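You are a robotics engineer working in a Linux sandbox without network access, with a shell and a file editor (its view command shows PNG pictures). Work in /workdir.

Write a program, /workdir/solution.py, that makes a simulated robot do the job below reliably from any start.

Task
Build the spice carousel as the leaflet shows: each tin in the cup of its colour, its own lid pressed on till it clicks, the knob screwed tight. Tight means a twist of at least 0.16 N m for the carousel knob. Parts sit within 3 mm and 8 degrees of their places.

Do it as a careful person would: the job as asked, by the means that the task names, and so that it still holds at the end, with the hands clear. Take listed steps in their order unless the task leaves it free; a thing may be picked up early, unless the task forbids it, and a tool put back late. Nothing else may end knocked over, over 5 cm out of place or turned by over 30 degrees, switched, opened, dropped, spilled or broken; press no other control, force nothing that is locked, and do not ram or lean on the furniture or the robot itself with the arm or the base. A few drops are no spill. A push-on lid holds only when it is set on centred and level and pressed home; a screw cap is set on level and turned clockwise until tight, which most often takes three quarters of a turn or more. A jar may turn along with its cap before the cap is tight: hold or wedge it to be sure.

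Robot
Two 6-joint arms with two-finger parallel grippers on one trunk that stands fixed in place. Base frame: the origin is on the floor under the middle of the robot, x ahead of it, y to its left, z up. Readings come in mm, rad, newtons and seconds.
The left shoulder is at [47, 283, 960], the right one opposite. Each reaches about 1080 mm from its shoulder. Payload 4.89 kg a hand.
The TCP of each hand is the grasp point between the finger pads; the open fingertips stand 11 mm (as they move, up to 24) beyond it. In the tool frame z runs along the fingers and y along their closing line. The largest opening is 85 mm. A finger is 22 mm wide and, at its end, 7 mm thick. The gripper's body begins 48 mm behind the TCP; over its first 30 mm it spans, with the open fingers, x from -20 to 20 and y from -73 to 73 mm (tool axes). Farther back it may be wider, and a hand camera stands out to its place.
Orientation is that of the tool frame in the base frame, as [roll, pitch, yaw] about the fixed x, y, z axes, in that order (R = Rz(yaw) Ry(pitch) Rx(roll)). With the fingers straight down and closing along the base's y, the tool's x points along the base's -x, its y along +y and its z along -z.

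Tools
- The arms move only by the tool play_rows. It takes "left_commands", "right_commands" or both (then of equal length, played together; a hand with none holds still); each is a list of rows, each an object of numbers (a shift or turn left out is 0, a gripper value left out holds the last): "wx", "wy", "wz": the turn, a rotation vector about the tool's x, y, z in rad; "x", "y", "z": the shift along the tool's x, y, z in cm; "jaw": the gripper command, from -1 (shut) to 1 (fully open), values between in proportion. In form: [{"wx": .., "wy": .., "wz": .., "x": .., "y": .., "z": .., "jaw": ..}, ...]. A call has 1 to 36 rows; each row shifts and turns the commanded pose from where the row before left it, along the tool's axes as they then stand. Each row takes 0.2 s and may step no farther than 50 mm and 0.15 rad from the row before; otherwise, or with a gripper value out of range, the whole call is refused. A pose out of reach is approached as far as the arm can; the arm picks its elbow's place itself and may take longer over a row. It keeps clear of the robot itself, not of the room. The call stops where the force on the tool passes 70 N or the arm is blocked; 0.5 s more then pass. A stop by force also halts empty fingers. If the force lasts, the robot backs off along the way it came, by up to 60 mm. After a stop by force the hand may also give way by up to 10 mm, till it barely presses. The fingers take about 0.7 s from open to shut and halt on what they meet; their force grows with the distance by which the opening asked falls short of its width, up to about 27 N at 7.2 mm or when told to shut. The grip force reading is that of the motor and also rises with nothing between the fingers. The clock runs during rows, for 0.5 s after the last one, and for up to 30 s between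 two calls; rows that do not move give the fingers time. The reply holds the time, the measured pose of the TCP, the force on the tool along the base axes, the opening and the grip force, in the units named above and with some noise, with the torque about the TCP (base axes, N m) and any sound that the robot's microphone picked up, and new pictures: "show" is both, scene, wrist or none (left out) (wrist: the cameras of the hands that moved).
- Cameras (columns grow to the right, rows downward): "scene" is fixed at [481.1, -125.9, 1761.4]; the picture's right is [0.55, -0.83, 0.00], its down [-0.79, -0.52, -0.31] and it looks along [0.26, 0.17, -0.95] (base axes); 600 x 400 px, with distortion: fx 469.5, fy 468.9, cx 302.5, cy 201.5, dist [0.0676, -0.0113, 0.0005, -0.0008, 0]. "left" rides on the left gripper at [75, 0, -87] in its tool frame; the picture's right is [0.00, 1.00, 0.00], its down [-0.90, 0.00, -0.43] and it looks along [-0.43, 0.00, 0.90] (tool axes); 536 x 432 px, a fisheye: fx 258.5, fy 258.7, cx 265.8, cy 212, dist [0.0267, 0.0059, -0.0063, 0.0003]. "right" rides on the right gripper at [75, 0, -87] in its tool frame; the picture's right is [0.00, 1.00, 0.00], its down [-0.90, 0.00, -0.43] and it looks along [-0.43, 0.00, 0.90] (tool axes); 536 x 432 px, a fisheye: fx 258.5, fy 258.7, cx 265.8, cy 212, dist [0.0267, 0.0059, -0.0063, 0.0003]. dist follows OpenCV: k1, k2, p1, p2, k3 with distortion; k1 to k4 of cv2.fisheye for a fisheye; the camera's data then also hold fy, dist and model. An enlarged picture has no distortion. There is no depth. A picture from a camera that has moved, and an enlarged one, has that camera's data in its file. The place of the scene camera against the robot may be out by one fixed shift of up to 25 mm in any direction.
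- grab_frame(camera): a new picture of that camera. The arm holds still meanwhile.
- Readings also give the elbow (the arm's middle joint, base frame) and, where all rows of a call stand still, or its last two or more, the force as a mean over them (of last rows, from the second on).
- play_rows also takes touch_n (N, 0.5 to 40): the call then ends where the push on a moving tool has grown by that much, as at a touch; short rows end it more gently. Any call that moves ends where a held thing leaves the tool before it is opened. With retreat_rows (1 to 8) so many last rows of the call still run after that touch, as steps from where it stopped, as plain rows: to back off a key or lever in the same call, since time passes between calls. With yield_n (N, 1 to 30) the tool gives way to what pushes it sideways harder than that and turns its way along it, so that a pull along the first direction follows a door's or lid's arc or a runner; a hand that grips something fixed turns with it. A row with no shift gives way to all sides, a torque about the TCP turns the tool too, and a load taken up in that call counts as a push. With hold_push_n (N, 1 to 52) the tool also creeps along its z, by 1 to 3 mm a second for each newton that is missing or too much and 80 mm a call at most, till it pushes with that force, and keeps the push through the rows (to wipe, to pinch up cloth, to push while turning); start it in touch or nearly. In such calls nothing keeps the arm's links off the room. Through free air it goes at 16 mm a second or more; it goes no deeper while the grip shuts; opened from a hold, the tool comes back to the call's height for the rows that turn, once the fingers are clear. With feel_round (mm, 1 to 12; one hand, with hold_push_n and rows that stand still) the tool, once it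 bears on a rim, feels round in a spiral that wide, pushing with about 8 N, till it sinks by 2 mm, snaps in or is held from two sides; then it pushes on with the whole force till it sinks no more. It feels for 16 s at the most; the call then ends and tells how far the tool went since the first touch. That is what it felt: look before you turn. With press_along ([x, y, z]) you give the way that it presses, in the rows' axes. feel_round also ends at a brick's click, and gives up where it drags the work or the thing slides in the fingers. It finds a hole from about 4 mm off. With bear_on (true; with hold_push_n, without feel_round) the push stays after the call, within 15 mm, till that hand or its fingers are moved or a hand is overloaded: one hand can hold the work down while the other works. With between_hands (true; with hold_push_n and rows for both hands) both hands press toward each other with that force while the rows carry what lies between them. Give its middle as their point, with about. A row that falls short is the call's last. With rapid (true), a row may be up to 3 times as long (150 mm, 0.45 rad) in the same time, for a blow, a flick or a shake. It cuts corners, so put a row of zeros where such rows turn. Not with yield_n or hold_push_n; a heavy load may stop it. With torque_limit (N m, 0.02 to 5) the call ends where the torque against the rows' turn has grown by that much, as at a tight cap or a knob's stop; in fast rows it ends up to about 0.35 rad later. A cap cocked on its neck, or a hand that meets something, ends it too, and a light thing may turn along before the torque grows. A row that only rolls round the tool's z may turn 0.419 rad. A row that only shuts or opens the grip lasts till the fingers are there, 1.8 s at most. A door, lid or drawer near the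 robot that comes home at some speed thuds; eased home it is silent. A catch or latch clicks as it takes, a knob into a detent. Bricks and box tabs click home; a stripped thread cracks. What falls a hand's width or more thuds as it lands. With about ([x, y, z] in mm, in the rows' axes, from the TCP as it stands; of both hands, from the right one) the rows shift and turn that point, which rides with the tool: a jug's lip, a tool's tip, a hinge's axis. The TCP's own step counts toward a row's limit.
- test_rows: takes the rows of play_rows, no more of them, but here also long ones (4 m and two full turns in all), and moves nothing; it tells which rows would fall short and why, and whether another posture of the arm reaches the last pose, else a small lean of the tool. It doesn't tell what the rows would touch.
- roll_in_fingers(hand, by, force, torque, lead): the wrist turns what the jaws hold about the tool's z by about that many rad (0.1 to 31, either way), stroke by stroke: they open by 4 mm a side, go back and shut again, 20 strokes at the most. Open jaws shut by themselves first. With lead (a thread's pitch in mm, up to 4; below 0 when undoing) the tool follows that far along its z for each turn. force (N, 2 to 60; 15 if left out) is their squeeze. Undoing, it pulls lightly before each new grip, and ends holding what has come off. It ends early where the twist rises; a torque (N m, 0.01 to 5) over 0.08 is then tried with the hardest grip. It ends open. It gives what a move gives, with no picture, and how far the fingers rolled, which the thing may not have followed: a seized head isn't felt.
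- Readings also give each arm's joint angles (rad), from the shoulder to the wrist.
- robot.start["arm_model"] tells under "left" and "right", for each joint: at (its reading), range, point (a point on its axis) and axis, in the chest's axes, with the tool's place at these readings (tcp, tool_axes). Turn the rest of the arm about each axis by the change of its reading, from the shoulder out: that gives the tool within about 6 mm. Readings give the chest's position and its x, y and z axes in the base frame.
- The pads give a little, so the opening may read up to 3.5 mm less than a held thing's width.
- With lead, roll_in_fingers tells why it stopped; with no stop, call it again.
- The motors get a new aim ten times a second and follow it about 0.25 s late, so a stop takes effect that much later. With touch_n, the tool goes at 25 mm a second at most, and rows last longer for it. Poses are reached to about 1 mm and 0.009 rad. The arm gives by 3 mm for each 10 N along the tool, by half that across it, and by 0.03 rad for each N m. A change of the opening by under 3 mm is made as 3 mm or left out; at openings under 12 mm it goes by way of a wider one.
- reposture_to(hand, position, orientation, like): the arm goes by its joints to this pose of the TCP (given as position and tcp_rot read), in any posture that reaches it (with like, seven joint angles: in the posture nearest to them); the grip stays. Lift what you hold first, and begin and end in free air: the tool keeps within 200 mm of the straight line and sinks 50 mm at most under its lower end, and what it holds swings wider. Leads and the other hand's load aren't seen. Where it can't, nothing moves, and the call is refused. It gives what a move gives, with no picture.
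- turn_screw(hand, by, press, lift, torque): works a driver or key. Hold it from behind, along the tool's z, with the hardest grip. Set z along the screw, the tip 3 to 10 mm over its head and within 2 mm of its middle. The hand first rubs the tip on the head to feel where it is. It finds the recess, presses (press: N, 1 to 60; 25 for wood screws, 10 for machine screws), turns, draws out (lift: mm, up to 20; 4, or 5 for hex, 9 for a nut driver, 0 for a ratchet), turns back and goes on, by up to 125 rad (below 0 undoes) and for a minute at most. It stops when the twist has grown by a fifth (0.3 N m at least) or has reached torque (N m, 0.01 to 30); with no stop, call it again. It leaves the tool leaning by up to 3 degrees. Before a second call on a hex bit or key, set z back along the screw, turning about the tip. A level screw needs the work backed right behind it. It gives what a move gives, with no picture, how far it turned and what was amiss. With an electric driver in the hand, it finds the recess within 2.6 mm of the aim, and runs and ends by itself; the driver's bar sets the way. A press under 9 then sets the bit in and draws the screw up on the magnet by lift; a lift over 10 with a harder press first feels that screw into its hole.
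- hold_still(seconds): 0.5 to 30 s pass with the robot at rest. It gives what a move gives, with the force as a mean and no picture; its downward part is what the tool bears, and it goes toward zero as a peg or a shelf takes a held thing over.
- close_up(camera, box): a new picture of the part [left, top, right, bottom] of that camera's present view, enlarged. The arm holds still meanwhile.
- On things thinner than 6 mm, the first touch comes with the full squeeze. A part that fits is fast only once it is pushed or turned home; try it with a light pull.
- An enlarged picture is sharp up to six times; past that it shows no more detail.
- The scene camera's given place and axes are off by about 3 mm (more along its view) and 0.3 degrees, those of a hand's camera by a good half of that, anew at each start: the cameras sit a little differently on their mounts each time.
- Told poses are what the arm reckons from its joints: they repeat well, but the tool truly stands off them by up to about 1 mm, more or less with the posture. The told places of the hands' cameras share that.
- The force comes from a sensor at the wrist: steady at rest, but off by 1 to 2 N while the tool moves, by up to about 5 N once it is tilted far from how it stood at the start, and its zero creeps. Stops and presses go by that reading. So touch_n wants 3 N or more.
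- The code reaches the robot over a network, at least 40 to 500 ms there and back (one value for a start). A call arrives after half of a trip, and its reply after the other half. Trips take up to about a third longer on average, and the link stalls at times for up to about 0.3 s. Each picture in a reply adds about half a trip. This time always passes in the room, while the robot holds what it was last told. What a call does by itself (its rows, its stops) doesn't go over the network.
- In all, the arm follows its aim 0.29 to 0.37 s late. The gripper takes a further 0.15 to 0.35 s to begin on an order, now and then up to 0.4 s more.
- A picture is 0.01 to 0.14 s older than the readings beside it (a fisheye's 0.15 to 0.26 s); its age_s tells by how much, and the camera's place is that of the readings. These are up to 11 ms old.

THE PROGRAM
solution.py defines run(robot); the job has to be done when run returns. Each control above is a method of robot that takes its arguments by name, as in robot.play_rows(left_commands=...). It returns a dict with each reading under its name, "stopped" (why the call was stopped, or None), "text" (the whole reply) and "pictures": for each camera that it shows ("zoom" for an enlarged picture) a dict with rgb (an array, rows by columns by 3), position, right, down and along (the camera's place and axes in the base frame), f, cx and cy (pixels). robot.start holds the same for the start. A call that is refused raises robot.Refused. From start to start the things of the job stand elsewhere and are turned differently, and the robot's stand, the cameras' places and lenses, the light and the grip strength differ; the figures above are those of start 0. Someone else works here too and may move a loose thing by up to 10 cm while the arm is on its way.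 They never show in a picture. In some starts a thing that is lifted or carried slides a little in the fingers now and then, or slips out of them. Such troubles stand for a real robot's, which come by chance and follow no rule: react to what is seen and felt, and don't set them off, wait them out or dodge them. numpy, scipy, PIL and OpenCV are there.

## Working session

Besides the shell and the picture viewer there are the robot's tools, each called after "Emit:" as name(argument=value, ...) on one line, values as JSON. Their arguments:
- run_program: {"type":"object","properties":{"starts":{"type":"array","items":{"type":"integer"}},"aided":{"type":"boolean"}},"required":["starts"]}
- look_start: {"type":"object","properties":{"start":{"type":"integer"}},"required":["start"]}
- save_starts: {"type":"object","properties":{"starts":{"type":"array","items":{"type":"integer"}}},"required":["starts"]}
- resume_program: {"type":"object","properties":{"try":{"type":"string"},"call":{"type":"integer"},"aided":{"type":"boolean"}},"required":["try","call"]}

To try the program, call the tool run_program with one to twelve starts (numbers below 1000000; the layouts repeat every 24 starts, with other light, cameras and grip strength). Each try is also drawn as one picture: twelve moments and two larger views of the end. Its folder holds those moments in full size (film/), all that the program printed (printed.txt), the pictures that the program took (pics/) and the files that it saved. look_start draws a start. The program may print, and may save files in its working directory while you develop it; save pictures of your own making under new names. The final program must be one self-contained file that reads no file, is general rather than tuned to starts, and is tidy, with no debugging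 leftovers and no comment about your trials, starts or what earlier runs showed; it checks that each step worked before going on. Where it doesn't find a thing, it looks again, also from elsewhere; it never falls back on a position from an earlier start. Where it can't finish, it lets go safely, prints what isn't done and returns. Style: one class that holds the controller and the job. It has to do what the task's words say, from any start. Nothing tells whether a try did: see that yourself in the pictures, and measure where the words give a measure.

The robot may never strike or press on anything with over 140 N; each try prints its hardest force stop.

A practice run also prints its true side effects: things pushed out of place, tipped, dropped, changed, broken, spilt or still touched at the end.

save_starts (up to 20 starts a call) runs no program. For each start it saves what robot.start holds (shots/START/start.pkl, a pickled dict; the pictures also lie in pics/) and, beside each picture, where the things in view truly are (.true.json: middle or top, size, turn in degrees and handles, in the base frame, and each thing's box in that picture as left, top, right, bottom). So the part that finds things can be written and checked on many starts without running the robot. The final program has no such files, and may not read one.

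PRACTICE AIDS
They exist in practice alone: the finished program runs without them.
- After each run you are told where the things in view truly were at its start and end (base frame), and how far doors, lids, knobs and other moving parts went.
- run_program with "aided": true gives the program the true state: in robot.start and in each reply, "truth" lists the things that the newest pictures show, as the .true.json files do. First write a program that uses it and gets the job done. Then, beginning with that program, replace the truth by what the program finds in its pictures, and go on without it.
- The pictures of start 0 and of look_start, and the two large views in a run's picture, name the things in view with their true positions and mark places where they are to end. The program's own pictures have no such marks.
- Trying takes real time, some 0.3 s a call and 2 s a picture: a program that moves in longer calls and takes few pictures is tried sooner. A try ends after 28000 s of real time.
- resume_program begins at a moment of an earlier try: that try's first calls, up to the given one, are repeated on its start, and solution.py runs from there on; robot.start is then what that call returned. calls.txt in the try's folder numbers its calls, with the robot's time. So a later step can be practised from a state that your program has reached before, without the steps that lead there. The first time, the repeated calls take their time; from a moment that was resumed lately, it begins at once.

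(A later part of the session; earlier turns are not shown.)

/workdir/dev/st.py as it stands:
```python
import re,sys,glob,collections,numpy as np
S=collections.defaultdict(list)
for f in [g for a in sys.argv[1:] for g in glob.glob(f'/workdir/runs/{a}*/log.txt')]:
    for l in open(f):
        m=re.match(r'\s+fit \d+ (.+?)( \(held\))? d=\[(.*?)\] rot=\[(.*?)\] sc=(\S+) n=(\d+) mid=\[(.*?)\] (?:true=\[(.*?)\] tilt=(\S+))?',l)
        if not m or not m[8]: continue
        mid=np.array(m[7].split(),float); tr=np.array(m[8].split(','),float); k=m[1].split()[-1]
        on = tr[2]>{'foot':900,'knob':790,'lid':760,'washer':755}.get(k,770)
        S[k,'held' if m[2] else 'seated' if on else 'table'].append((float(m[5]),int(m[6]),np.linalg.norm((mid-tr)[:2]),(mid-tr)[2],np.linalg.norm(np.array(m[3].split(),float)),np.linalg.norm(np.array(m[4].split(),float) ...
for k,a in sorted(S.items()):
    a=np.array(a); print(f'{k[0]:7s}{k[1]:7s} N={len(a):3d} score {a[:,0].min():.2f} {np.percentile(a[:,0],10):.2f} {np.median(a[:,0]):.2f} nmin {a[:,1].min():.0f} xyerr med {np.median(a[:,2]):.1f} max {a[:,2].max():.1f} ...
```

Emit:
run_program(starts=[51,52,53,54,55,57,58,59], aided=true)

```text
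start 51: the program ran to its end; ended at 669 s after 346 calls; force stops 0; side effects: none; picture: runs/022_start51/film.png
truly, at the start (base frame, mm): carousel foot middle [903.0, 93.0, 816.0], turned -91.0 degrees; thrust washer middle [718.0, -51.0, 744.0], turned -44.0 degrees; spacer tube middle [694.0, -94.0, 765.0], turned -139.0 degrees; herb deck middle [930.0, -113.0, 755.0], turned -76.0 degrees; thyme tin middle [703.0, 221.0, 764.0], turned -63.0 degrees; sage tin middle [770.0, -180.0, 766.0], turned -99.0 degrees; basil tin middle [777.0, 17.0, 766.0], turned 13.0 degrees; spice deck middle [918.0, 307.0, 755.0], turned -61.0 degrees; chili tin middle [716.0, 61.0, 764.0], turned -35.0 degrees; annatto tin middle [750.0, 342.0, 764.0], turned 37.0 degrees; mustard tin middle [799.0, -87.0, 766.0], turned -76.0 degrees; green tin lid middle [670.0, 140.0, 746.0], turned 89.0 degrees; red tin lid middle [698.0, 434.0, 746.0], turned -41.0 degrees; orange tin lid middle [796.0, 243.0, 746.0], turned -130.0 degrees; carousel knob middle [697.0, -154.0, 754.0], turned 47.0 degrees; thumb nut middle [736.0, 560.0, 751.0], turned -91.0 degrees
truly, at the end (base frame, mm): carousel foot middle [787.0, 128.0, 816.0], turned -91.0 degrees; thrust washer middle [787.0, 128.0, 762.0], turned -74.0 degrees; spacer tube middle [787.0, 127.0, 822.0], turned -139.0 degrees; herb deck middle [787.0, 128.0, 782.0], turned -45.0 degrees; thyme tin middle [758.0, 99.0, 797.0], turned -63.0 degrees; sage tin middle [828.0, 117.0, 799.0], turned 26.0 degrees; basil tin middle [777.0, 168.0, 799.0], turned 18.0 degrees; spice deck middle [786.0, 127.0, 862.0], turned -48.0 degrees; chili tin middle [796.0, 86.0, 877.0], turned -96.0 degrees; annatto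 tin middle [818.0, 154.0, 877.0], turned 37.0 degrees; mustard tin middle [746.0, 140.0, 879.0], turned -77.0 degrees; green tin lid middle [758.0, 99.0, 819.0], turned 109.0 degrees; red tin lid middle [796.0, 86.0, 899.0], turned -42.0 degrees; orange tin lid middle [818.0, 154.0, 899.0], turned -130.0 degrees; carousel knob middle [787.0, 128.0, 918.0], turned -39.0 degrees; thumb nut middle [736.0, 560.0, 751.0], turned -91.0 degrees
Mishap with the purple tin: the purple tin slipped out of the fingers.
The carousel is built.

start 52: the program ran to its end; ended at 711 s after 322 calls; force stops 0; side effects: none; picture: runs/022_start52/film.png
truly, at the start (base frame, mm): carousel foot middle [848.0, -13.0, 816.0], turned -93.0 degrees; thrust washer middle [743.0, -92.0, 744.0], turned -33.0 degrees; spacer tube middle [719.0, 14.0, 765.0], turned -75.0 degrees; herb deck middle [895.0, -219.0, 755.0], turned -76.0 degrees; thyme tin middle [699.0, 226.0, 764.0], turned -3.0 degrees; sage tin middle [793.0, -330.0, 766.0], turned 18.0 degrees; basil tin middle [679.0, -27.0, 766.0], turned -124.0 degrees; spice deck middle [898.0, 184.0, 755.0], turned -60.0 degrees; chili tin middle [770.0, -154.0, 764.0], turned 45.0 degrees; annatto tin middle [836.0, 329.0, 764.0], turned 142.0 degrees; mustard tin middle [715.0, -251.0, 766.0], turned -97.0 degrees; green tin lid middle [625.0, 39.0, 746.0], turned 176.0 degrees; red tin lid middle [707.0, 92.0, 746.0], turned -125.0 degrees; orange tin lid middle [656.0, 150.0, 746.0], turned -48.0 degrees; carousel knob middle [635.0, -294.0, 754.0], turned -121.0 degrees; thumb nut middle [700.0, 454.0, 751.0], turned -91.0 degrees
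truly, at the end (base frame, mm): carousel foot middle [804.0, 32.0, 816.0], turned -93.0 degrees; thrust washer middle [804.0, 32.0, 762.0], turned -4.0 degrees; spacer tube middle [804.0, 31.0, 822.0], turned -76.0 degrees; herb deck middle [805.0, 32.0, 782.0], turned -36.0 degrees; thyme tin middle [780.0, -3.0, 797.0], turned -22.0 degrees; sage tin middle [846.0, 27.0, 799.0], turned 79.0 degrees; basil tin middle [788.0, 70.0, 799.0], turned -134.0 degrees; spice deck middle [804.0, 31.0, 862.0], turned -34.0 degrees; chili tin middle [822.0, -6.0, 877.0], turned 46.0 degrees; annatto tin middle [828.0, 66.0, 877.0], turned 142.0 degrees; mustard tin middle [762.0, 35.0, 879.0], turned -96.0 degrees; green tin lid middle [780.0, -3.0, 819.0], turned 176.0 degrees; red tin lid middle [822.0, -6.0, 899.0], turned -133.0 degrees; orange tin lid middle [828.0, 66.0, 899.0], turned -48.0 degrees; carousel knob middle [804.0, 32.0, 918.0], turned -133.0 degrees; thumb nut middle [700.0, 454.0, 751.0], turned -91.0 degrees
The carousel is built.

start 53: the program ran to its end; ended at 665 s after 336 calls; force stops 0; side effects: none; picture: runs/022_start53/film.png
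truly, at the start (base frame, mm): carousel foot middle [928.0, -31.0, 816.0], turned -94.0 degrees; thrust washer middle [790.0, 15.0, 744.0], turned -160.0 degrees; spacer tube middle [737.0, -307.0, 765.0], turned -19.0 degrees; herb deck middle [943.0, -255.0, 755.0], turned 131.0 degrees; thyme tin middle [819.0, 193.0, 764.0], turned -83.0 degrees; sage tin middle [825.0, -311.0, 766.0], turned -113.0 degrees; basil tin middle [758.0, -66.0, 766.0], turned 84.0 degrees; spice deck middle [972.0, 191.0, 755.0], turned -76.0 degrees; chili tin middle [714.0, -152.0, 764.0], turned -90.0 degrees; annatto tin middle [917.0, 344.0, 764.0], turned 49.0 degrees; mustard tin middle [859.0, -155.0, 766.0], turned -31.0 degrees; green tin lid middle [848.0, 96.0, 746.0], turned 44.0 degrees; red tin lid middle [748.0, 260.0, 746.0], turned -91.0 degrees; orange tin lid middle [797.0, 361.0, 746.0], turned -174.0 degrees; carousel knob middle [767.0, -247.0, 754.0], turned 154.0 degrees; thumb nut middle [771.0, 454.0, 751.0], turned -91.0 degrees
truly, at the end (base frame, mm): carousel foot middle [762.0, 39.0, 816.0], turned -94.0 degrees; thrust washer middle [762.0, 38.0, 762.0], turned -160.0 degrees; spacer tube middle [762.0, 39.0, 822.0], turned -8.0 degrees; herb deck middle [762.0, 38.0, 782.0], turned 160.0 degrees; sage tin middle [721.0, 30.0, 799.0], turned -84.0 degrees; basil tin middle [789.0, 5.0, 799.0], turned 53.0 degrees; spice deck middle [763.0, 39.0, 862.0], turned 163.0 degrees; chili tin middle [735.0, 69.0, 877.0], turned -88.0 degrees; annatto tin middle [751.0, -1.0, 877.0], turned -9.0 degrees; mustard tin middle [803.0, 48.0, 879.0], turned -28.0 degrees; green tin lid middle [776.0, 77.0, 819.0], turned 54.0 degrees; red tin lid middle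 [735.0, 69.0, 899.0], turned -89.0 degrees; orange tin lid middle [751.0, -1.0, 899.0], turned -174.0 degrees; carousel knob middle [762.0, 39.0, 918.0], turned 158.0 degrees; thumb nut middle [771.0, 454.0, 751.0], turned -91.0 degrees; lock cap middle [772.0, 534.0, 748.0], turned -91.0 degrees
The carousel is built.

start 54: the program ran to its end; ended at 36 s after 24 calls; force stops 0; side effects: none; picture: runs/022_start54/film.png
truly, at the start (base frame, mm): carousel foot middle [880.0, -50.0, 816.0], turned -136.0 degrees; thrust washer middle [738.0, -120.0, 744.0], turned 104.0 degrees; spacer tube middle [781.0, -287.0, 765.0], turned -135.0 degrees; herb deck middle [1001.0, -183.0, 755.0], turned -76.0 degrees; thyme tin middle [899.0, 189.0, 764.0], turned 115.0 degrees; sage tin middle [861.0, -252.0, 766.0], turned 99.0 degrees; basil tin middle [832.0, 129.0, 766.0], turned -143.0 degrees; spice deck middle [1024.0, 260.0, 755.0], turned -127.0 degrees; chili tin middle [739.0, 127.0, 764.0], turned -148.0 degrees; annatto tin middle [860.0, 273.0, 764.0], turned 118.0 degrees; mustard tin middle [803.0, -163.0, 766.0], turned 138.0 degrees; green tin lid middle [785.0, 62.0, 746.0], turned -146.0 degrees; red tin lid middle [782.0, 339.0, 746.0], turned 112.0 degrees; orange tin lid middle [799.0, 209.0, 746.0], turned -66.0 degrees; carousel knob middle [736.0, -242.0, 754.0], turned -122.0 degrees; thumb nut middle [806.0, 490.0, 751.0], turned -91.0 degrees
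truly, at the end (base frame, mm): carousel foot middle [880.0, -50.0, 816.0], turned -136.0 degrees; thrust washer middle [738.0, -120.0, 744.0], turned 104.0 degrees; spacer tube middle [781.0, -287.0, 765.0], turned -135.0 degrees; herb deck middle [1001.0, -183.0, 755.0], turned -76.0 degrees; thyme tin middle [899.0, 189.0, 764.0], turned 115.0 degrees; sage tin middle [861.0, -252.0, 766.0], turned 99.0 degrees; basil tin middle [832.0, 129.0, 766.0], turned -143.0 degrees; spice deck middle [1024.0, 260.0, 755.0], turned -127.0 degrees; chili tin middle [739.0, 127.0, 764.0], turned -148.0 degrees; annatto tin middle [860.0, 273.0, 764.0], turned 118.0 degrees; mustard tin middle [803.0, -163.0, 766.0], turned 138.0 degrees; green tin lid middle [785.0, 62.0, 746.0], turned -146.0 degrees; red tin lid middle [782.0, 339.0, 746.0], turned 112.0 degrees; orange tin lid middle [799.0, 209.0, 746.0], turned -66.0 degrees; carousel knob middle [736.0, -242.0, 754.0], turned -122.0 degrees; thumb nut middle [806.0, 490.0, 751.0], turned -91.0 degrees
Stopped, as row 1 steps farther than a row can; nothing moved. Not fitted: foot, washer, herb deck, purple tin, green tin, teal tin, green lid, spacer, spice deck, red tin, orange tin, yellow tin, red lid, orange lid, knob.

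start 55: the program ran to its end; ended at 705 s after 357 calls; force stops 0; side effects: none; picture: runs/022_start55/film.png
truly, at the start (base frame, mm): carousel foot middle [868.0, -13.0, 816.0], turned -91.0 degrees; thrust washer middle [714.0, -121.0, 744.0], turned -50.0 degrees; spacer tube middle [663.0, 231.0, 765.0], turned -62.0 degrees; herb deck middle [895.0, -219.0, 755.0], turned -76.0 degrees; thyme tin middle [761.0, 358.0, 764.0], turned 115.0 degrees; sage tin middle [740.0, -272.0, 766.0], turned -28.0 degrees; basil tin middle [676.0, -51.0, 766.0], turned -60.0 degrees; spice deck middle [827.0, 187.0, 755.0], turned -62.0 degrees; chili tin middle [633.0, 38.0, 764.0], turned 6.0 degrees; annatto tin middle [726.0, 273.0, 764.0], turned -168.0 degrees; mustard tin middle [788.0, -131.0, 766.0], turned 126.0 degrees; green tin lid middle [696.0, 81.0, 746.0], turned -121.0 degrees; red tin lid middle [672.0, 392.0, 746.0], turned -117.0 degrees; orange tin lid middle [729.0, 15.0, 746.0], turned 44.0 degrees; carousel knob middle [682.0, -332.0, 754.0], turned 163.0 degrees; thumb nut middle [700.0, 454.0, 751.0], turned -91.0 degrees
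truly, at the end (base frame, mm): carousel foot middle [816.0, -34.0, 816.0], turned -90.0 degrees; thrust washer middle [816.0, -35.0, 762.0], turned -49.0 degrees; spacer tube middle [815.0, -34.0, 822.0], turned -65.0 degrees; herb deck middle [816.0, -35.0, 782.0], turned -64.0 degrees; thyme tin middle [779.0, -53.0, 797.0], turned 119.0 degrees; sage tin middle [851.0, -58.0, 799.0], turned -26.0 degrees; basil tin middle [820.0, 7.0, 799.0], turned -57.0 degrees; spice deck middle [815.0, -35.0, 862.0], turned -63.0 degrees; chili tin middle [812.0, -76.0, 877.0], turned 7.0 degrees; annatto tin middle [853.0, -16.0, 877.0], turned -167.0 degrees; mustard tin middle [780.0, -11.0, 879.0], turned 97.0 degrees; green tin lid middle [779.0, -53.0, 819.0], turned -120.0 degrees; red tin lid middle [812.0, -76.0, 899.0], turned -137.0 degrees; orange tin lid middle [853.0, -16.0, 899.0], turned 54.0 degrees; carousel knob middle [816.0, -34.0, 918.0], turned 1.0 degrees; thumb nut middle [700.0, 454.0, 751.0], turned -91.0 degrees
Mishap with the spacer: the spacer slipped out of the fingers.
The carousel is built.

start 57: the program ran to its end; ended at 42 s after 24 calls; force stops 0; side effects: none; picture: runs/022_start57/film.png
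truly, at the start (base frame, mm): carousel foot middle [813.0, 106.0, 816.0], turned -93.0 degrees; thrust washer middle [670.0, 76.0, 744.0], turned -106.0 degrees; spacer tube middle [681.0, -139.0, 765.0], turned -36.0 degrees; herb deck middle [859.0, -113.0, 755.0], turned -76.0 degrees; thyme tin middle [730.0, 389.0, 764.0], turned 95.0 degrees; sage tin middle [739.0, -202.0, 766.0], turned 10.0 degrees; basil tin middle [603.0, -149.0, 766.0], turned 141.0 degrees; spice deck middle [861.0, 300.0, 755.0], turned -69.0 degrees; chili tin middle [694.0, 185.0, 764.0], turned -113.0 degrees; annatto tin middle [644.0, 249.0, 764.0], turned 75.0 degrees; mustard tin middle [700.0, -26.0, 766.0], turned 174.0 degrees; green tin lid middle [610.0, 115.0, 746.0], turned 149.0 degrees; red tin lid middle [632.0, 429.0, 746.0], turned 53.0 degrees; orange tin lid middle [611.0, 350.0, 746.0], turned -137.0 degrees; carousel knob middle [639.0, -92.0, 754.0], turned -39.0 degrees; thumb nut middle [665.0, 560.0, 751.0], turned -91.0 degrees
truly, at the end (base frame, mm): carousel foot middle [813.0, 106.0, 816.0], turned -93.0 degrees; thrust washer middle [670.0, 76.0, 744.0], turned -106.0 degrees; spacer tube middle [681.0, -139.0, 765.0], turned -36.0 degrees; herb deck middle [859.0, -113.0, 755.0], turned -76.0 degrees; thyme tin middle [730.0, 389.0, 764.0], turned 95.0 degrees; sage tin middle [739.0, -202.0, 766.0], turned 10.0 degrees; basil tin middle [603.0, -149.0, 766.0], turned 141.0 degrees; spice deck middle [861.0, 300.0, 755.0], turned -69.0 degrees; chili tin middle [694.0, 185.0, 764.0], turned -113.0 degrees; annatto tin middle [644.0, 249.0, 764.0], turned 75.0 degrees; mustard tin middle [700.0, -26.0, 766.0], turned 174.0 degrees; green tin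 lid middle [610.0, 115.0, 746.0], turned 149.0 degrees; red tin lid middle [632.0, 429.0, 746.0], turned 53.0 degrees; orange tin lid middle [611.0, 350.0, 746.0], turned -137.0 degrees; carousel knob middle [639.0, -92.0, 754.0], turned -39.0 degrees; sieve disc middle [879.0, 532.0, 754.0], turned -91.0 degrees
Stopped, as row 1 steps farther than a row can; nothing moved. Not fitted: foot, washer, herb deck, purple tin, green tin, teal tin, green lid, spacer, spice deck, red tin, orange tin, yellow tin, red lid, orange lid, knob.

start 58: the program ran to its end; ended at 595 s after 316 calls; force stops 0; side effects: none; picture: runs/022_start58/film.png
truly, at the start (base frame, mm): carousel foot middle [836.0, 65.0, 816.0], turned -85.0 degrees; thrust washer middle [748.0, -197.0, 744.0], turned -58.0 degrees; spacer tube middle [635.0, -40.0, 765.0], turned -14.0 degrees; herb deck middle [911.0, -190.0, 755.0], turned 137.0 degrees; thyme tin middle [789.0, 401.0, 764.0], turned -144.0 degrees; sage tin middle [686.0, -105.0, 766.0], turned -10.0 degrees; basil tin middle [715.0, -17.0, 766.0], turned 81.0 degrees; spice deck middle [891.0, 273.0, 755.0], turned -61.0 degrees; chili tin middle [655.0, 334.0, 764.0], turned -57.0 degrees; annatto tin middle [733.0, 167.0, 764.0], turned -149.0 degrees; mustard tin middle [815.0, -93.0, 766.0], turned -99.0 degrees; green tin lid middle [670.0, 122.0, 746.0], turned 6.0 degrees; red tin lid middle [644.0, 439.0, 746.0], turned 43.0 degrees; orange tin lid middle [659.0, 240.0, 746.0], turned 31.0 degrees; carousel knob middle [646.0, -178.0, 754.0], turned -72.0 degrees; thumb nut middle [700.0, 525.0, 751.0], turned -91.0 degrees
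truly, at the end (base frame, mm): carousel foot middle [786.0, 63.0, 816.0], turned -85.0 degrees; thrust washer middle [787.0, 63.0, 762.0], turned -60.0 degrees; spacer tube middle [787.0, 64.0, 822.0], turned -14.0 degrees; herb deck middle [787.0, 63.0, 782.0], turned -163.0 degrees; thyme tin middle [774.0, 103.0, 797.0], turned -144.0 degrees; sage tin middle [759.0, 32.0, 799.0], turned -11.0 degrees; basil tin middle [828.0, 53.0, 799.0], turned 80.0 degrees; spice deck middle [786.0, 64.0, 862.0], turned -161.0 degrees; chili tin middle [746.0, 72.0, 877.0], turned -56.0 degrees; annatto tin middle [800.0, 25.0, 877.0], turned -147.0 degrees; mustard tin middle [814.0, 96.0, 879.0], turned -97.0 degrees; green tin lid middle [774.0, 103.0, 819.0], turned -13.0 degrees; red tin lid middle [746.0, 72.0, 899.0], turned 43.0 degrees; orange tin lid middle [800.0, 25.0, 899.0], turned 31.0 degrees; carousel knob middle [786.0, 63.0, 918.0], turned -138.0 degrees; thumb nut middle [700.0, 525.0, 751.0], turned -91.0 degrees
The carousel is built.

start 59: the program ran to its end; ended at 698 s after 340 calls; force stops 0; side effects: none; picture: runs/022_start59/film.png
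truly, at the start (base frame, mm): carousel foot middle [868.0, -13.0, 816.0], turned -91.0 degrees; thrust washer middle [730.0, 17.0, 744.0], turned -137.0 degrees; spacer tube middle [688.0, 89.0, 765.0], turned 175.0 degrees; herb deck middle [895.0, -219.0, 755.0], turned -76.0 degrees; thyme tin middle [720.0, 144.0, 764.0], turned -78.0 degrees; sage tin middle [720.0, -158.0, 766.0], turned 49.0 degrees; basil tin middle [676.0, -78.0, 766.0], turned 5.0 degrees; spice deck middle [901.0, 191.0, 755.0], turned -76.0 degrees; chili tin middle [774.0, 72.0, 764.0], turned -57.0 degrees; annatto tin middle [752.0, 245.0, 764.0], turned 84.0 degrees; mustard tin middle [638.0, 5.0, 766.0], turned 123.0 degrees; green tin lid middle [782.0, -113.0, 746.0], turned 26.0 degrees; red tin lid middle [789.0, 317.0, 746.0], turned 21.0 degrees; orange tin lid middle [639.0, 235.0, 746.0], turned -38.0 degrees; carousel knob middle [660.0, -305.0, 754.0], turned -15.0 degrees; thumb nut middle [700.0, 454.0, 751.0], turned -91.0 degrees
truly, at the end (base frame, mm): carousel foot middle [821.0, -22.0, 816.0], turned -91.0 degrees; thrust washer middle [821.0, -22.0, 762.0], turned -167.0 degrees; spacer tube middle [820.0, -22.0, 822.0], turned 174.0 degrees; herb deck middle [821.0, -22.0, 782.0], turned -65.0 degrees; thyme tin middle [784.0, -40.0, 797.0], turned -78.0 degrees; sage tin middle [855.0, -47.0, 799.0], turned 49.0 degrees; basil tin middle [826.0, 19.0, 799.0], turned 6.0 degrees; spice deck middle [820.0, -22.0, 862.0], turned -64.0 degrees; chili tin middle [816.0, -64.0, 877.0], turned -56.0 degrees; annatto tin middle [857.0, -5.0, 877.0], turned 84.0 degrees; mustard tin middle [786.0, 1.0, 879.0], turned 123.0 degrees; green tin lid middle [784.0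, -40.0, 819.0], turned 25.0 degrees; red tin lid middle [816.0, -64.0, 899.0], turned 22.0 degrees; orange tin lid middle [857.0, -5.0, 899.0], turned -38.0 degrees; carousel knob middle [821.0, -22.0, 918.0], turned -10.0 degrees; thumb nut middle [700.0, 454.0, 751.0], turned -91.0 degrees
Mishap with the foot: the foot is not where it was seen.
The carousel is built.
```

```bash
cd /workdir; for s in 54 57; do tail -5 runs/022_start$s/log.txt | cut -c1-250; done; for s in 51 55 59; do echo == $s; grep -n -B6 "MISHAP" runs/022_start$s/log.txt | cut -c1-230 | head -34; grep "survey" runs/022_start$s/log.txt | cut -c1-330 | tail -n +2; done; python3 dev/st.py 022
```

```text
  #17 26.7 play l n=7  p=[699.8, 399.5, 1070.1] F=[0.1, -0.3, 0.2] T=[0.04, -0.02, 0.0] gap=85.2  | 
  #19 29.3 play l n=7  p=[799.7, 525.1, 1070.3] F=[-0.4, -0.7, -0.1] T=[0.09, -0.08, 0.0] gap=85.2  | 
  #21 32.3 play l n=1  p=[799.7, 524.9, 1070.3] F=[-0.2, -0.2, -0.4] T=[0.02, -0.05, -0.02] gap=0.0  | 
  #22 35.4 play l n=15  p=[908.0, 365.4, 1069.1] F=[-0.1, 0.4, 0.3] T=[-0.05, -0.03, 0.01] gap=0.0  | left hand out of reach, approached as far as the arm can: row 6 (row 6: joint 3 at its end (1 is at the shoulder); short by 5.0 mm and 0.0 rad)
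== ck end call 22
  #17 31.5 play l n=7  p=[699.0, 398.9, 1069.6] F=[0.2, 0.2, 0.2] T=[-0.02, 0.04, -0.01] gap=85.1  | 
  #19 34.6 play l n=7  p=[799.6, 524.8, 1069.8] F=[-0.4, -0.1, 0.4] T=[0.03, -0.07, 0.0] gap=85.1  | 
  #21 38.2 play l n=1  p=[799.5, 524.6, 1070.0] F=[-0.3, -0.2, 0.8] T=[0.04, -0.03, 0.01] gap=0.0  | 
  #22 40.5 play l n=14  p=[913.9, 436.6, 1069.0] F=[0.0, 1.1, -0.6] T=[-0.16, 0.02, -0.03] gap=0.0  | left hand out of reach, approached as far as the arm can: row 5 (row 5: joint 3 at its end (1 is at the shoulder); short by 15.0 mm and 0.017 rad)
== ck end call 22
== 51
90-  fit 81 purple tin d=[-0.  -0.4  0.3] rot=[0. 0. 0.] sc=1.01 n=165 mid=[777.   16.6 766. ] true=[777.0, 17.0, 766.0] tilt=0
91-  #82 178.4 play l n=2  p=[776.8, 16.3, 826.6] F=[0.4, 0.3, 0.5] T=[-0.07, 0.07, 0.01] gap=70.7  | 
92-  #83 180.8 play l n=8 {'touch_n': 7.0} p=[776.7, 16.0, 794.4] F=[0.2, 0.7, 0.7] T=[-0.12, 0.02, 0.02] gap=70.7  | 
93-  #84 183.1 play l n=1  p=[776.7, 16.0, 794.6] F=[0.5, 0.4, 0.6] T=[-0.06, 0.06, 0.03] gap=46.4  | 
94-  #85 184.5 play l n=3  p=[776.9, 16.7, 806.3] F=[0.1, 0.5, 0.0] T=[-0.1, 0.02, -0.01] gap=46.4  | 
95-  #86 186.0 play l n=9  p=[763.5, 54.5, 921.7] F=[0.4, 0.1, -0.4] T=[-0.04, 0.08, 0.02] gap=32.3 stopped in row 5 (left hand): the held thing left the tool | 
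96:!! MISHAP RuntimeError: the purple tin slipped out of the fingers
  survey 107 table=739.9 cpu=13 missing=[] spice deck:1.05/1 orange lid:1.03/1 red lid:1.00/1 green lid:0.98/1 orange tin:0.98/1 yellow tin:0.97/1 teal tin:0.95/0 red tin:0.95/0 green tin:0.94/2 purple tin:0.93/1 spacer:0.92/0 knob:0.84/1
== 55
184-  #156 318.9 play l n=16  p=[655.2, 233.0, 833.8] F=[0.0, 1.5, 0.2] T=[-0.21, -0.03, -0.06] gap=43.9  | 
185-  fit 157 spacer d=[1.2 0.  0.3] rot=[0. 0. 0.] sc=1.08 n=120 mid=[663.2 231.  764.8] true=[663.0, 231.0, 765.0] tilt=0
186-  #158 320.5 play l n=2  p=[656.6, 233.0, 833.9] F=[0.1, 1.0, -0.6] T=[-0.16, -0.06, -0.05] gap=43.9  | 
187-  #159 322.9 play l n=8 {'touch_n': 7.0} p=[657.3, 233.5, 800.4] F=[0.2, 1.2, -0.4] T=[-0.18, -0.03, -0.04] gap=43.9  | 
188-  #160 325.0 play l n=1  p=[657.3, 233.5, 800.4] F=[0.1, 0.9, -0.2] T=[-0.16, -0.02, -0.03] gap=19.5  | 
189-  #161 327.1 play l n=3  p=[656.9, 233.5, 814.0] F=[0.1, 1.0, 0.1] T=[-0.15, -0.04, -0.04] gap=0.0 stopped in row 3 (left hand): the held thing left the tool | 
190:!! MISHAP RuntimeError: the spacer slipped out of the fingers
  survey 182 table=739.5 cpu=11 missing=[] spice deck:1.06/1 red lid:0.99/2 orange lid:0.97/1 yellow tin:0.95/2 red tin:0.94/2 orange tin:0.94/2 spacer:0.89/1 knob:0.67/1
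== 59
18-  survey 25 table=739.3 cpu=19 missing=[] red lid:1.04/1 spice deck:1.03/1 herb deck:1.02/2 green lid:1.01/2 orange lid:0.97/1 washer:0.96/1 red tin:0.96/1 teal tin:0.96/1 purple tin:0.95/2 orange tin:0.94/1 yellow tin:0.94/1 s
19-== ck foot call 25
20-  plan foot ('left', [860, -11, 876, -30, 16], [810, -13, 876, -30, 16], 1.1) 0.1
21-  #26 69.5 play l n=1  p=[689.8, 320.4, 933.5] F=[0.1, 0.2, 0.3] T=[-0.03, 0.02, -0.01] gap=36.0  | 
22-  #27 73.3 play l n=14  p=[860.1, -11.5, 933.3] F=[-0.5, 0.6, 1.4] T=[-0.07, -0.01, 0.03] gap=36.0  | 
23-  fit 28 foot d=[-3.4 -2.3  0. ] rot=[0. 0. 0.] sc=0.10 n=488 mid=[862.6 -16.3 815.3] true=[830.0, -36.0, 816.0] tilt=0
24:!! MISHAP RuntimeError: the foot is not where it was seen
  survey 48 table=739.3 cpu=15 missing=[] red lid:1.04/1 spice deck:1.04/1 herb deck:1.03/2 green lid:1.00/2 washer:0.97/1 red tin:0.97/1 orange tin:0.96/1 spacer:0.96/1 yellow tin:0.94/1 purple tin:0.94/1 teal tin:0.94/1 orange lid:0.93/1 green tin:0.90/1 knob:0.81/1 foot:0.80/1
deck   held    N= 48 score 0.39 0.87 0.96 nmin 611 xyerr med 0.5 max 2.6 zerr -1.5 0.0 3.9 change 0.9 3.8 rot 0.3 0.8
deck   seated  N=102 score 0.61 0.86 1.02 nmin 338 xyerr med 0.9 max 2.4 zerr -1.7 -0.1 1.1 change 1.9 3.6 rot 0.5 1.4
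deck   table   N= 12 score 0.98 0.99 1.06 nmin 833 xyerr med 1.0 max 2.0 zerr -1.2 -0.2 0.6 change 2.1 2.3 rot 1.4 1.8
foot   held    N= 12 score 0.83 0.91 0.96 nmin 449 xyerr med 0.5 max 1.4 zerr -1.1 -0.3 1.4 change 1.8 2.3 rot 0.3 1.0
foot   table   N= 25 score 0.10 0.89 0.99 nmin 262 xyerr med 0.7 max 38.1 zerr -1.1 -0.4 0.5 change 2.4 4.1 rot 0.0 0.0
knob   held    N= 38 score 0.49 0.99 1.10 nmin 95 xyerr med 0.6 max 4.5 zerr -0.9 0.1 1.5 change 2.3 8.9 rot 1.9 17.7
knob   table   N= 20 score 1.01 1.09 1.23 nmin 110 xyerr med 0.8 max 1.9 zerr -0.6 0.0 1.2 change 2.4 2.6 rot 1.2 2.4
lid    held    N= 38 score 0.70 0.83 0.93 nmin 69 xyerr med 0.8 max 2.0 zerr -3.3 -0.8 2.2 change 2.5 3.1 rot 2.5 14.9
lid    table   N= 18 score 0.94 1.03 1.10 nmin 105 xyerr med 0.9 max 1.7 zerr -0.8 -0.1 0.7 change 1.8 2.9 rot 0.0 0.0
spacer held    N= 24 score 1.07 1.07 1.10 nmin 92 xyerr med 0.6 max 2.4 zerr -2.1 -0.4 0.9 change 1.3 1.7 rot 0.3 1.4
spacer seated  N=  6 score 1.06 1.07 1.10 nmin 94 xyerr med 0.9 max 1.4 zerr -0.7 0.2 0.3 change 1.2 1.3 rot 0.0 0.0
spacer table   N=  7 score 0.98 1.01 1.08 nmin 120 xyerr med 0.4 max 1.3 zerr -0.9 -0.4 -0.2 change 2.3 2.8 rot 0.0 0.0
tin    held    N=144 score 0.30 0.89 0.99 nmin 124 xyerr med 0.9 max 5.9 zerr -1.4 0.3 11.1 change 1.7 15.7 rot 0.4 23.8
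tin    seated  N= 54 score 0.83 0.97 1.05 nmin 123 xyerr med 0.9 max 2.3 zerr -0.9 0.3 1.8 change 2.1 2.6 rot 0.0 0.0
tin    table   N= 37 score 0.97 0.99 1.02 nmin 159 xyerr med 0.9 max 2.0 zerr -1.1 0.0 0.8 change 2.4 2.9 rot 0.0 0.0
washer held    N= 26 score 0.70 1.00 1.04 nmin 50 xyerr med 1.2 max 3.3 zerr -7.9 0.5 1.6 change 1.7 7.2 rot 1.1 20.5
washer seated  N=  6 score 0.96 0.98 1.02 nmin 53 xyerr med 0.7 max 1.7 zerr -0.1 0.4 1.1 change 1.4 1.4 rot 0.0 0.0
washer table   N=  8 score 0.96 0.99 1.08 nmin 84 xyerr med 1.3 max 1.6 zerr 0.0 0.4 0.9 change 2.3 2.4 rot 0.0 0.0
```

```bash
cd /workdir && cat dev/outl.py; python3 dev/outl.py 022 | cut -c1-200 | head -40; grep -n -A12 "#86 " runs/022_start51/log.txt | cut -c1-200 | head -8
```

```text
import re,sys,glob,numpy as np
for f in [g for a in sys.argv[1:] for g in sorted(glob.glob(f'/workdir/runs/{a}*/log.txt'))]:
    for l in open(f):
        m=re.match(r'\s+fit \d+ (.+?)( \(held\))? d=\[(.*?)\] rot=\[(.*?)\] sc=(\S+) n=(\d+) mid=\[(.*?)\]',l)
        if m and (np.linalg.norm(np.array(m[3].split(),float))>3.6 or np.linalg.norm(np.array(m[4].split(),float))>4 or float(m[5])<(0.42 if 'foot' in l else 0.58)): print(f.split('/')[3],re.sub(r' +',' ',l.strip()))
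022_start51 fit 211 spice deck (held) d=[-0.4 -0.1 -3.8] rot=[-0. -0.1 -0.5] sc=0.86 n=632 mid=[787.7 229.4 921.3] true=[788.0, 230.0, 921.0] tilt=0
022_start51 fit 323 knob (held) d=[-6.4 6. 1.5] rot=[4.9 5.9 0. ] sc=1.16 n=98 mid=[716.8 -54.9 843. ] true=[720.0, -58.0, 843.0] tilt=1
022_start52 fit 51 washer (held) d=[-0.3 0.2 1.5] rot=[ 5.8 4.9 -0. ] sc=1.13 n=80 mid=[767.1 1.3 915. ] true=[766.0, 2.0, 914.0] tilt=0
022_start52 fit 107 green tin (held) d=[ 2.4 -14.7 5. ] rot=[-23.4 -4.1 -0. ] sc=0.92 n=124 mid=[725.1 -15.8 936.6] true=[724.0, -10.0, 935.0] tilt=0
022_start52 fit 129 teal tin (held) d=[-0.3 0.1 0.1] rot=[-0. -0. -0.] sc=0.54 n=157 mid=[845.5 27.1 820.1] true=[846.0, 27.0, 820.0] tilt=0
022_start52 fit 129 teal tin (held) d=[-0.5 0.1 0.4] rot=[ 0. -0. 0.] sc=0.56 n=156 mid=[845.3 27.2 820.4] true=[846.0, 27.0, 820.0] tilt=0
022_start53 fit 69 washer (held) d=[ 2.3 -0.8 -6.8] rot=[ 7. 19.3 -0. ] sc=0.70 n=50 mid=[765.3 38.1 896.1] true=[762.0, 38.0, 904.0] tilt=0
022_start53 fit 86 herb deck (held) d=[ 0.1 0. -0.4] rot=[-0. -0. -0.2] sc=0.39 n=728 mid=[743.9 -59.7 923.9] true=[746.0, -59.0, 925.0] tilt=0
022_start53 fit 164 green lid (held) d=[ 0.8 0.6 -1.7] rot=[ 9.5 -11.5 0. ] sc=1.11 n=69 mid=[739. 120.4 913.1] true=[739.0, 120.0, 916.0] tilt=1
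022_start53 fit 219 spice deck d=[-2.5 -2.4 1.1] rot=[ 0. 0. -0.2] sc=1.05 n=520 mid=[760.8 37. 862.3] true=[762.0, 38.0, 862.0] tilt=0
022_start53 fit 314 knob (held) d=[ 0.3 -0.4 1. ] rot=[-0. -0. -0.] sc=0.49 n=118 mid=[ 731.7 -184.4 842.6] true=[730.0, -183.0, 842.0] tilt=1
022_start55 fit 147 green lid (held) d=[ 1.8 0.3 -2.1] rot=[ 0. -9.2 0. ] sc=0.86 n=93 mid=[777.4 3.2 913.7] true=[777.0, 3.0, 917.0] tilt=0
022_start55 fit 320 knob (held) d=[0.4 0.8 0.5] rot=[-0. 0. 0.] sc=0.54 n=112 mid=[ 660.9 -248.1 824. ] true=[661.0, -249.0, 824.0] tilt=86
022_start55 fit 320 knob (held) d=[0.4 2. 1.1] rot=[17.7 -0.1 0. ] sc=0.79 n=110 mid=[ 660.9 -247.9 824.5] true=[661.0, -249.0, 824.0] tilt=86
022_start55 fit 335 knob (held) d=[-4.4 0.7 -0.9] rot=[-0. 3.6 0. ] sc=1.19 n=98 mid=[ 675. -232.8 840.2] true=[677.0, -233.0, 840.0] tilt=2
022_start58 fit 201 red tin (held) d=[ 0.4 -0.2 0.1] rot=[0. 0. 0.] sc=0.30 n=217 mid=[763.3 121.9 933.1] true=[764.0, 123.0, 922.0] tilt=1
022_start58 fit 201 red tin (held) d=[ -0.3 0.6 -10.2] rot=[0.1 0.4 0. ] sc=1.05 n=249 mid=[762.7 122.6 922.8] true=[764.0, 123.0, 922.0] tilt=1
022_start59 fit 28 foot d=[-3.4 -2.3 0. ] rot=[0. 0. 0.] sc=0.10 n=488 mid=[862.6 -16.3 815.3] true=[830.0, -36.0, 816.0] tilt=0
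022_start59 fit 318 knob (held) d=[-4.4 0.9 0.6] rot=[0.6 3.5 0. ] sc=1.26 n=95 mid=[ 664. -243.3 841.5] true=[667.0, -244.0, 842.0] tilt=1
95:  #86 186.0 play l n=9  p=[763.5, 54.5, 921.7] F=[0.4, 0.1, -0.4] T=[-0.04, 0.08, 0.02] gap=32.3 stopped in row 5 (left hand): the held thing left the tool | 
96-!! MISHAP RuntimeError: the purple tin slipped out of the fingers
97-== ck mishap86 call 86
98-  #87 187.6 play l n=4  p=[763.2, 54.9, 959.9] F=[0.4, 0.2, -0.3] T=[-0.04, 0.07, 0.0] gap=0.0  | 
99-  #88 189.2 play r n=1  p=[468.4, -398.9, 1059.9] F=[0.5, -0.2, 0.6] T=[0.02, 0.07, 0.01] gap=84.7  | 
100-  #89 193.8 play l n=19  p=[469.7, 399.7, 1025.3] F=[0.4, -0.7, -0.2] T=[0.1, 0.04, 0.01] gap=0.0  | 
101-  #90 197.8 play r n=16  p=[699.3, -99.6, 1070.0] F=[-0.5, -0.3, 0.5] T=[0.05, -0.08, -0.01] gap=84.7  | 
102-  #92 200.2 play r n=7  p=[799.6, -224.4, 1070.7] F=[-0.1, 0.1, 0.5] T=[-0.04, 0.04, 0.0] gap=84.7  | 
```

```bash
cd /workdir && grep -A16 "fit 107 green tin (held)" runs/022_start52/log.txt | cut -c1-210 | head -22; echo; grep -B14 -A26 "fit 69 washer (held)" runs/022_start53/log.txt | cut -c1-210 | grep -v "survey" | head -48; echo; grep -B3 -A8 "fit 201 red tin (held)" runs/022_start58/log.txt | cut -c1-200; grep -B1 -A3 "fit 211 spice" runs/022_start51/log.txt | cut -c1-200
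```

```text
  fit 107 green tin (held) d=[-0.2  0.4  0.9] rot=[ 0.2  0.  -0. ] sc=1.04 n=225 mid=[724.1 -10.3 934.6] true=[724.0, -10.0, 935.0] tilt=0
  fit 107 green tin (held) d=[  2.4 -14.7   5. ] rot=[-23.4  -4.1  -0. ] sc=0.92 n=124 mid=[725.1 -15.8 936.6] true=[724.0, -10.0, 935.0] tilt=0
  #108 251.0 play l n=8  p=[780.3, -5.3, 835.3] F=[-0.3, -0.5, 0.4] T=[0.06, -0.04, 0.02] gap=42.8  | 
  fit 109 green tin (held) d=[-0.3 -0.   0.6] rot=[ 0.1  0.  -0. ] sc=1.08 n=226 mid=[779.3  -2.3 817.7] true=[780.0, -2.0, 817.0] tilt=0
  fit 109 green tin (held) d=[-0.4  0.2  0.9] rot=[ 0.3  0.  -0. ] sc=1.09 n=226 mid=[779.3  -2.1 818.1] true=[780.0, -2.0, 817.0] tilt=0
  #110 253.7 play l n=4  p=[780.3, -5.3, 834.4] F=[-0.3, 0.1, 0.4] T=[-0.02, -0.04, 0.02] gap=42.8  | 
  #111 255.7 play l n=5 {'touch_n': 7.0} p=[780.3, -5.3, 817.9] F=[-0.7, 0.0, 0.5] T=[0.01, -0.09, 0.02] gap=42.8  | 
  #112 257.9 play l n=6 {'touch_n': 5.0} p=[780.4, -5.4, 815.0] F=[-0.2, 0.5, 1.4] T=[0.01, -0.1, 0.01] gap=42.8 stopped in row 6 (left hand): TOUCH | 
  #113 259.5 play l n=1  p=[780.5, -5.4, 815.0] F=[-0.6, -0.1, 0.4] T=[0.03, -0.09, 0.01] gap=58.4  | 
  #114 261.8 play l n=6  p=[780.7, -5.4, 927.7] F=[-0.1, -0.6, 0.4] T=[0.1, -0.02, -0.01] gap=58.4  | 
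  fit 115 herb deck d=[ 0.  -0.5  0.2] rot=[ 0.   0.  -0.4] sc=1.05 n=559 mid=[804.1  31.3 781.4] true=[804.0, 31.0, 782.0] tilt=0
  fit 116 green tin d=[0.  1.1 0.7] rot=[0. 0. 0.] sc=0.98 n=243 mid=[779.4  -1.6 796.9] true=[780.0, -2.0, 797.0] tilt=0
== ck teal_tin call 116
  plan teal tin ('right', [792, -328, 795, -60, 8], [843, 27, 828, 0, 8], 5.5) 0.3
  plan teal tin ('right', [792, -328, 795, -60, 8], [843, 27, 828, 0, 8], 5.5) 0.3
  #117 265.7 play r n=1  p=[469.3, -400.0, 1067.3] F=[0.6, 0.7, 0.6] T=[-0.1, 0.12, -0.01] gap=70.9  | 
  #118 271.0 play l n=21  p=[469.7, 399.6, 1043.0] F=[0.1, -0.1, 0.5] T=[0.02, 0.01, 0.03] gap=58.4  | 
  #119 275.1 play r n=15  p=[791.4, -328.7, 826.1] F=[0.5, -0.4, 0.5] T=[0.07, 0.08, -0.01] gap=70.9  | 

  plan washer ('left', [713, 179, 765, -20, 40], [755, 41, 783, -20, 40], 6.0) 0.8
  #57 130.0 play l n=1  p=[470.7, 400.1, 997.5] F=[0.3, 0.0, 0.1] T=[0.01, 0.06, -0.02] gap=55.1  | 
  #58 135.0 play r n=21  p=[468.6, -399.3, 992.2] F=[-0.5, 0.5, 0.4] T=[-0.09, -0.08, 0.0] gap=27.3  | 
  #59 138.6 play l n=14  p=[712.0, 177.8, 831.4] F=[0.3, -2.0, 1.3] T=[0.3, 0.11, 0.2] gap=55.1  | 
  fit 60 washer d=[-1.6  0.2  0.3] rot=[0. 0. 0.] sc=1.08 n=107 mid=[718.5 176.3 744. ] true=[719.0, 175.0, 744.0] tilt=0
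  #61 140.5 play l n=4  p=[711.4, 178.5, 824.2] F=[-0.2, -2.3, 0.9] T=[0.3, 0.01, 0.23] gap=55.1  | 
  #62 143.9 play l n=13 {'touch_n': 7.0} p=[711.7, 178.4, 764.8] F=[-0.4, -2.0, 0.9] T=[0.28, 0.0, 0.21] gap=55.1  | 
  #63 145.5 play l n=1  p=[711.6, 178.4, 764.9] F=[-0.6, -2.1, 1.2] T=[0.28, -0.02, 0.22] gap=31.6  | 
  #64 146.9 play l n=3  p=[711.4, 178.3, 776.5] F=[0.1, -2.2, -0.6] T=[0.27, -0.03, 0.19] gap=31.6  | 
  #65 149.7 play l n=10  p=[771.5, 85.6, 935.7] F=[-0.5, -2.0, -0.1] T=[0.27, -0.02, 0.22] gap=31.6  | 
  fit 66 foot d=[-0.5  1.3 -0. ] rot=[0. 0. 0.] sc=1.01 n=407 mid=[761.5  39.7 815.2] true=[762.0, 39.0, 816.0] tilt=0
  fit 67 washer (held) d=[0.1 0.3 0. ] rot=[ 0.   0.1 -0. ] sc=1.04 n=86 mid=[778.3  83.4 914.5] true=[779.0, 82.0, 915.0] tilt=0
  fit 67 washer (held) d=[ 0.6  0.1 -0.1] rot=[-0.  0. -0.] sc=1.04 n=85 mid=[778.8  83.3 914.4] true=[779.0, 82.0, 915.0] tilt=0
  #68 152.2 play l n=5  p=[754.7, 41.6, 924.4] F=[0.3, -2.4, 0.2] T=[0.33, 0.05, 0.22] gap=31.6  | 
  fit 69 washer (held) d=[0.  0.  0.2] rot=[ 0.  0. -0.] sc=1.02 n=86 mid=[761.6  39.5 903.4] true=[762.0, 38.0, 904.0] tilt=0
  fit 69 washer (held) d=[ 2.3 -0.8 -6.8] rot=[ 7.  19.3 -0. ] sc=0.70 n=50 mid=[765.3  38.1 896.1] true=[762.0, 38.0, 904.0] tilt=0
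  #70 154.1 play l n=4  p=[754.8, 41.6, 924.5] F=[0.4, -2.2, 0.3] T=[0.31, 0.07, 0.2] gap=31.6  | 
  #71 160.7 play l n=29 {'touch_n': 7.0} p=[754.1, 42.1, 787.2] F=[1.6, 0.4, 1.2] T=[0.34, -0.07, 0.24] gap=31.3  | 
  #72 162.7 play l n=6 {'touch_n': 5.0} p=[754.0, 41.8, 783.0] F=[-0.2, -2.1, 4.4] T=[0.37, -0.06, 0.28] gap=31.3  | 
  #73 164.5 play l n=1  p=[753.9, 41.8, 783.0] F=[0.1, -2.3, 0.5] T=[0.29, 0.02, 0.24] gap=47.3  | 
  #74 166.9 play l n=8  p=[753.2, 42.6, 933.2] F=[0.6, -2.4, 0.3] T=[0.29, 0.05, 0.2] gap=47.3  | 
  fit 75 washer d=[-0.3 -0.2  0.2] rot=[0. 0. 0.] sc=1.00 n=88 mid=[761.2  39.5 761.9] true=[762.0, 38.0, 762.0] tilt=0
== ck herb_deck call 75
  plan herb deck ('right', [937, -253, 786, -40, 35], [756, 41, 813, -10, 35], 7.9) 0.2
  plan herb deck ('right', [937, -253, 786, -40, 35], [756, 41, 813, -10, 35], 7.9) 0.2
  #76 169.2 play r n=1  p=[468.9, -399.2, 992.2] F=[-0.4, 0.6, 0.3] T=[-0.09, -0.08, 0.0] gap=50.5  | 
  #77 173.8 play l n=19  p=[469.3, 400.6, 997.3] F=[0.3, -0.3, 0.4] T=[0.05, 0.03, -0.01] gap=47.3  | 
  #78 178.6 play r n=20  p=[936.8, -253.4, 832.8] F=[-0.8, 0.8, 1.2] T=[-0.01, -0.02, 0.0] gap=50.5  | 
  fit 79 herb deck d=[0.3 1.  1.4] rot=[ 0.   0.  -1.8] sc=0.99 n=908 mid=[ 941.3 -256.   755.6] true=[943.0, -255.0, 755.0] tilt=0
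  #80 180.2 play r n=2  p=[936.8, -252.3, 833.0] F=[-1.0, 0.8, 1.5] T=[0.03, -0.03, 0.01] gap=50.5  | 
  #81 183.3 play r n=11 {'touch_n': 7.0} p=[936.9, -252.3, 785.7] F=[-1.2, 1.2, 0.9] T=[-0.06, -0.06, -0.02] gap=50.5  | 
  #82 184.7 play r n=1  p=[937.0, -251.9, 786.9] F=[0.2, 1.7, 3.2] T=[-0.15, 0.02, -0.05] gap=25.5  | 
  #83 186.1 play r n=3  p=[936.4, -252.3, 798.0] F=[-0.9, 0.5, 0.3] T=[0.01, -0.02, 0.01] gap=25.5  | 
  #84 189.7 play r n=14  p=[737.9, -58.6, 957.0] F=[-0.6, 0.7, -0.8] T=[-0.05, -0.07, -0.04] gap=25.5  | 
  fit 85 foot d=[ 0.3 -2.2  0.1] rot=[0. 0. 0.] sc=0.93 n=444 mid=[761.9  37.5 815.3] true=[762.0, 39.0, 816.0] tilt=0
  fit 86 herb deck (held) d=[ 0.1  0.  -0.4] rot=[-0.  -0.  -0.2] sc=0.39 n=728 mid=[743.9 -59.7 923.9] true=[746.0, -59.0, 925.0] tilt=0
  fit 86 herb deck (held) d=[ 1.2 -0.1  1.9] rot=[-0.1 -0.1 -0.3] sc=0.96 n=705 mid=[745.  -59.8 926.2] true=[746.0, -59.0, 925.0] tilt=0
  #87 192.7 play r n=6  p=[754.8, 39.1, 943.6] F=[-0.7, 0.2, -0.1] T=[0.0, -0.01, 0.0] gap=25.5  | 
  fit 88 herb deck (held) d=[-0.6 -0.1  0.2] rot=[-0.   0.   0.1] sc=0.93 n=705 mid=[761.3  37.9 913.1] true=[762.0, 39.0, 912.0] tilt=0
  fit 88 herb deck (held) d=[-0.7 -0.   0.3] rot=[-0.   0.   0.1] sc=0.92 n=705 mid=[761.2  37.9 913.2] true=[762.0, 39.0, 912.0] tilt=0
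  #89 194.8 play r n=4  p=[755.7, 38.3, 943.7] F=[-1.0, 0.3, -0.1] T=[0.0, -0.05, 0.01] gap=25.5  | 
  #90 201.0 play r n=27 {'touch_n': 7.0} p=[755.3, 39.3, 816.9] F=[-1.0, 0.3, -0.7] T=[-0.01, -0.11, 0.0] gap=25.5  | 

  #198 377.3 play l n=3  p=[655.2, 333.6, 793.2] F=[0.8, 0.0, -1.3] T=[0.0, 0.11, 0.0] gap=42.8  | 
  #199 380.5 play l n=12  p=[763.4, 121.8, 951.3] F=[0.7, 0.8, -0.9] T=[-0.12, 0.13, 0.0] gap=42.8  | 
  fit 200 spice deck d=[-1.  -0.2  0.5] rot=[ 0.   0.  -0.1] sc=1.01 n=455 mid=[785.8  61.7 861.5] true=[786.0, 63.0, 862.0] tilt=0
  fit 201 red tin (held) d=[ 0.4 -0.2  0.1] rot=[0. 0. 0.] sc=0.30 n=217 mid=[763.3 121.9 933.1] true=[764.0, 123.0, 922.0] tilt=1
  fit 201 red tin (held) d=[ -0.3   0.6 -10.2] rot=[0.1 0.4 0. ] sc=1.05 n=249 mid=[762.7 122.6 922.8] true=[764.0, 123.0, 922.0] tilt=1
  #202 383.1 play l n=5  p=[745.5, 71.2, 925.6] F=[-0.2, 0.1, 0.2] T=[0.0, -0.01, 0.0] gap=42.8  | 
  fit 203 red tin (held) d=[-0.1 -0.5 -0.1] rot=[0.  0.1 0. ] sc=1.05 n=250 mid=[745.1  71.4 897. ] true=[746.0, 72.0, 897.0] tilt=1
  fit 203 red tin (held) d=[-0.1 -0.5 -0.2] rot=[0.1 0.2 0. ] sc=1.05 n=250 mid=[745.2  71.4 896.9] true=[746.0, 72.0, 897.0] tilt=1
  #204 384.9 play l n=4  p=[745.6, 71.2, 925.7] F=[0.4, -0.1, 0.0] T=[0.02, 0.08, 0.0] gap=42.8  | 
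  #205 386.7 play l n=5 {'touch_n': 7.0} p=[745.7, 71.0, 908.8] F=[1.7, 0.2, 0.0] T=[-0.05, 0.27, 0.01] gap=42.8  | 
  #206 388.6 play l n=6 {'touch_n': 5.0} p=[745.7, 70.9, 905.2] F=[0.4, 0.5, 1.3] T=[-0.06, 0.05, 0.0] gap=42.8 stopped in row 6 (left hand): TOUCH | 
  #207 389.9 play l n=1  p=[745.7, 70.9, 905.2] F=[0.4, 0.3, 0.8] T=[-0.05, 0.09, -0.01] gap=59.6  | 
  #208 391.3 play l n=3  p=[745.5, 71.0, 937.2] F=[1.0, -0.2, -1.0] T=[0.03, 0.16, 0.0] gap=59.6  | 
  fit 210 herb deck d=[-0.6 -0.9  0.2] rot=[ 0.   0.  -0.3] sc=0.64 n=356 mid=[787.5 127.7 782.1] true=[787.0, 128.0, 782.0] tilt=0
  fit 211 spice deck (held) d=[-0.5  0.1 -0.2] rot=[-0.  -0.  -0.8] sc=0.69 n=611 mid=[787.7 229.5 924.9] true=[788.0, 230.0, 921.0] tilt=0
  fit 211 spice deck (held) d=[-0.4 -0.1 -3.8] rot=[-0.  -0.1 -0.5] sc=0.86 n=632 mid=[787.7 229.4 921.3] true=[788.0, 230.0, 921.0] tilt=0
  #212 424.3 play l n=6  p=[787.3, 127.7, 947.7] F=[0.3, 0.2, -0.6] T=[-0.03, 0.07, 0.02] gap=25.1  | 
  fit 213 spice deck (held) d=[-0.2 -0.   0.2] rot=[ 0.   0.  -0.1] sc=0.84 n=632 mid=[786.8 127.6 914.1] true=[787.0, 128.0, 914.0] tilt=0
  fit 213 spice deck (held) d=[-0.2 -0.   0.1] rot=[ 0.  -0.  -0.2] sc=0.84 n=634 mid=[786.8 127.6 914.1] true=[787.0, 128.0, 914.0] tilt=0
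```

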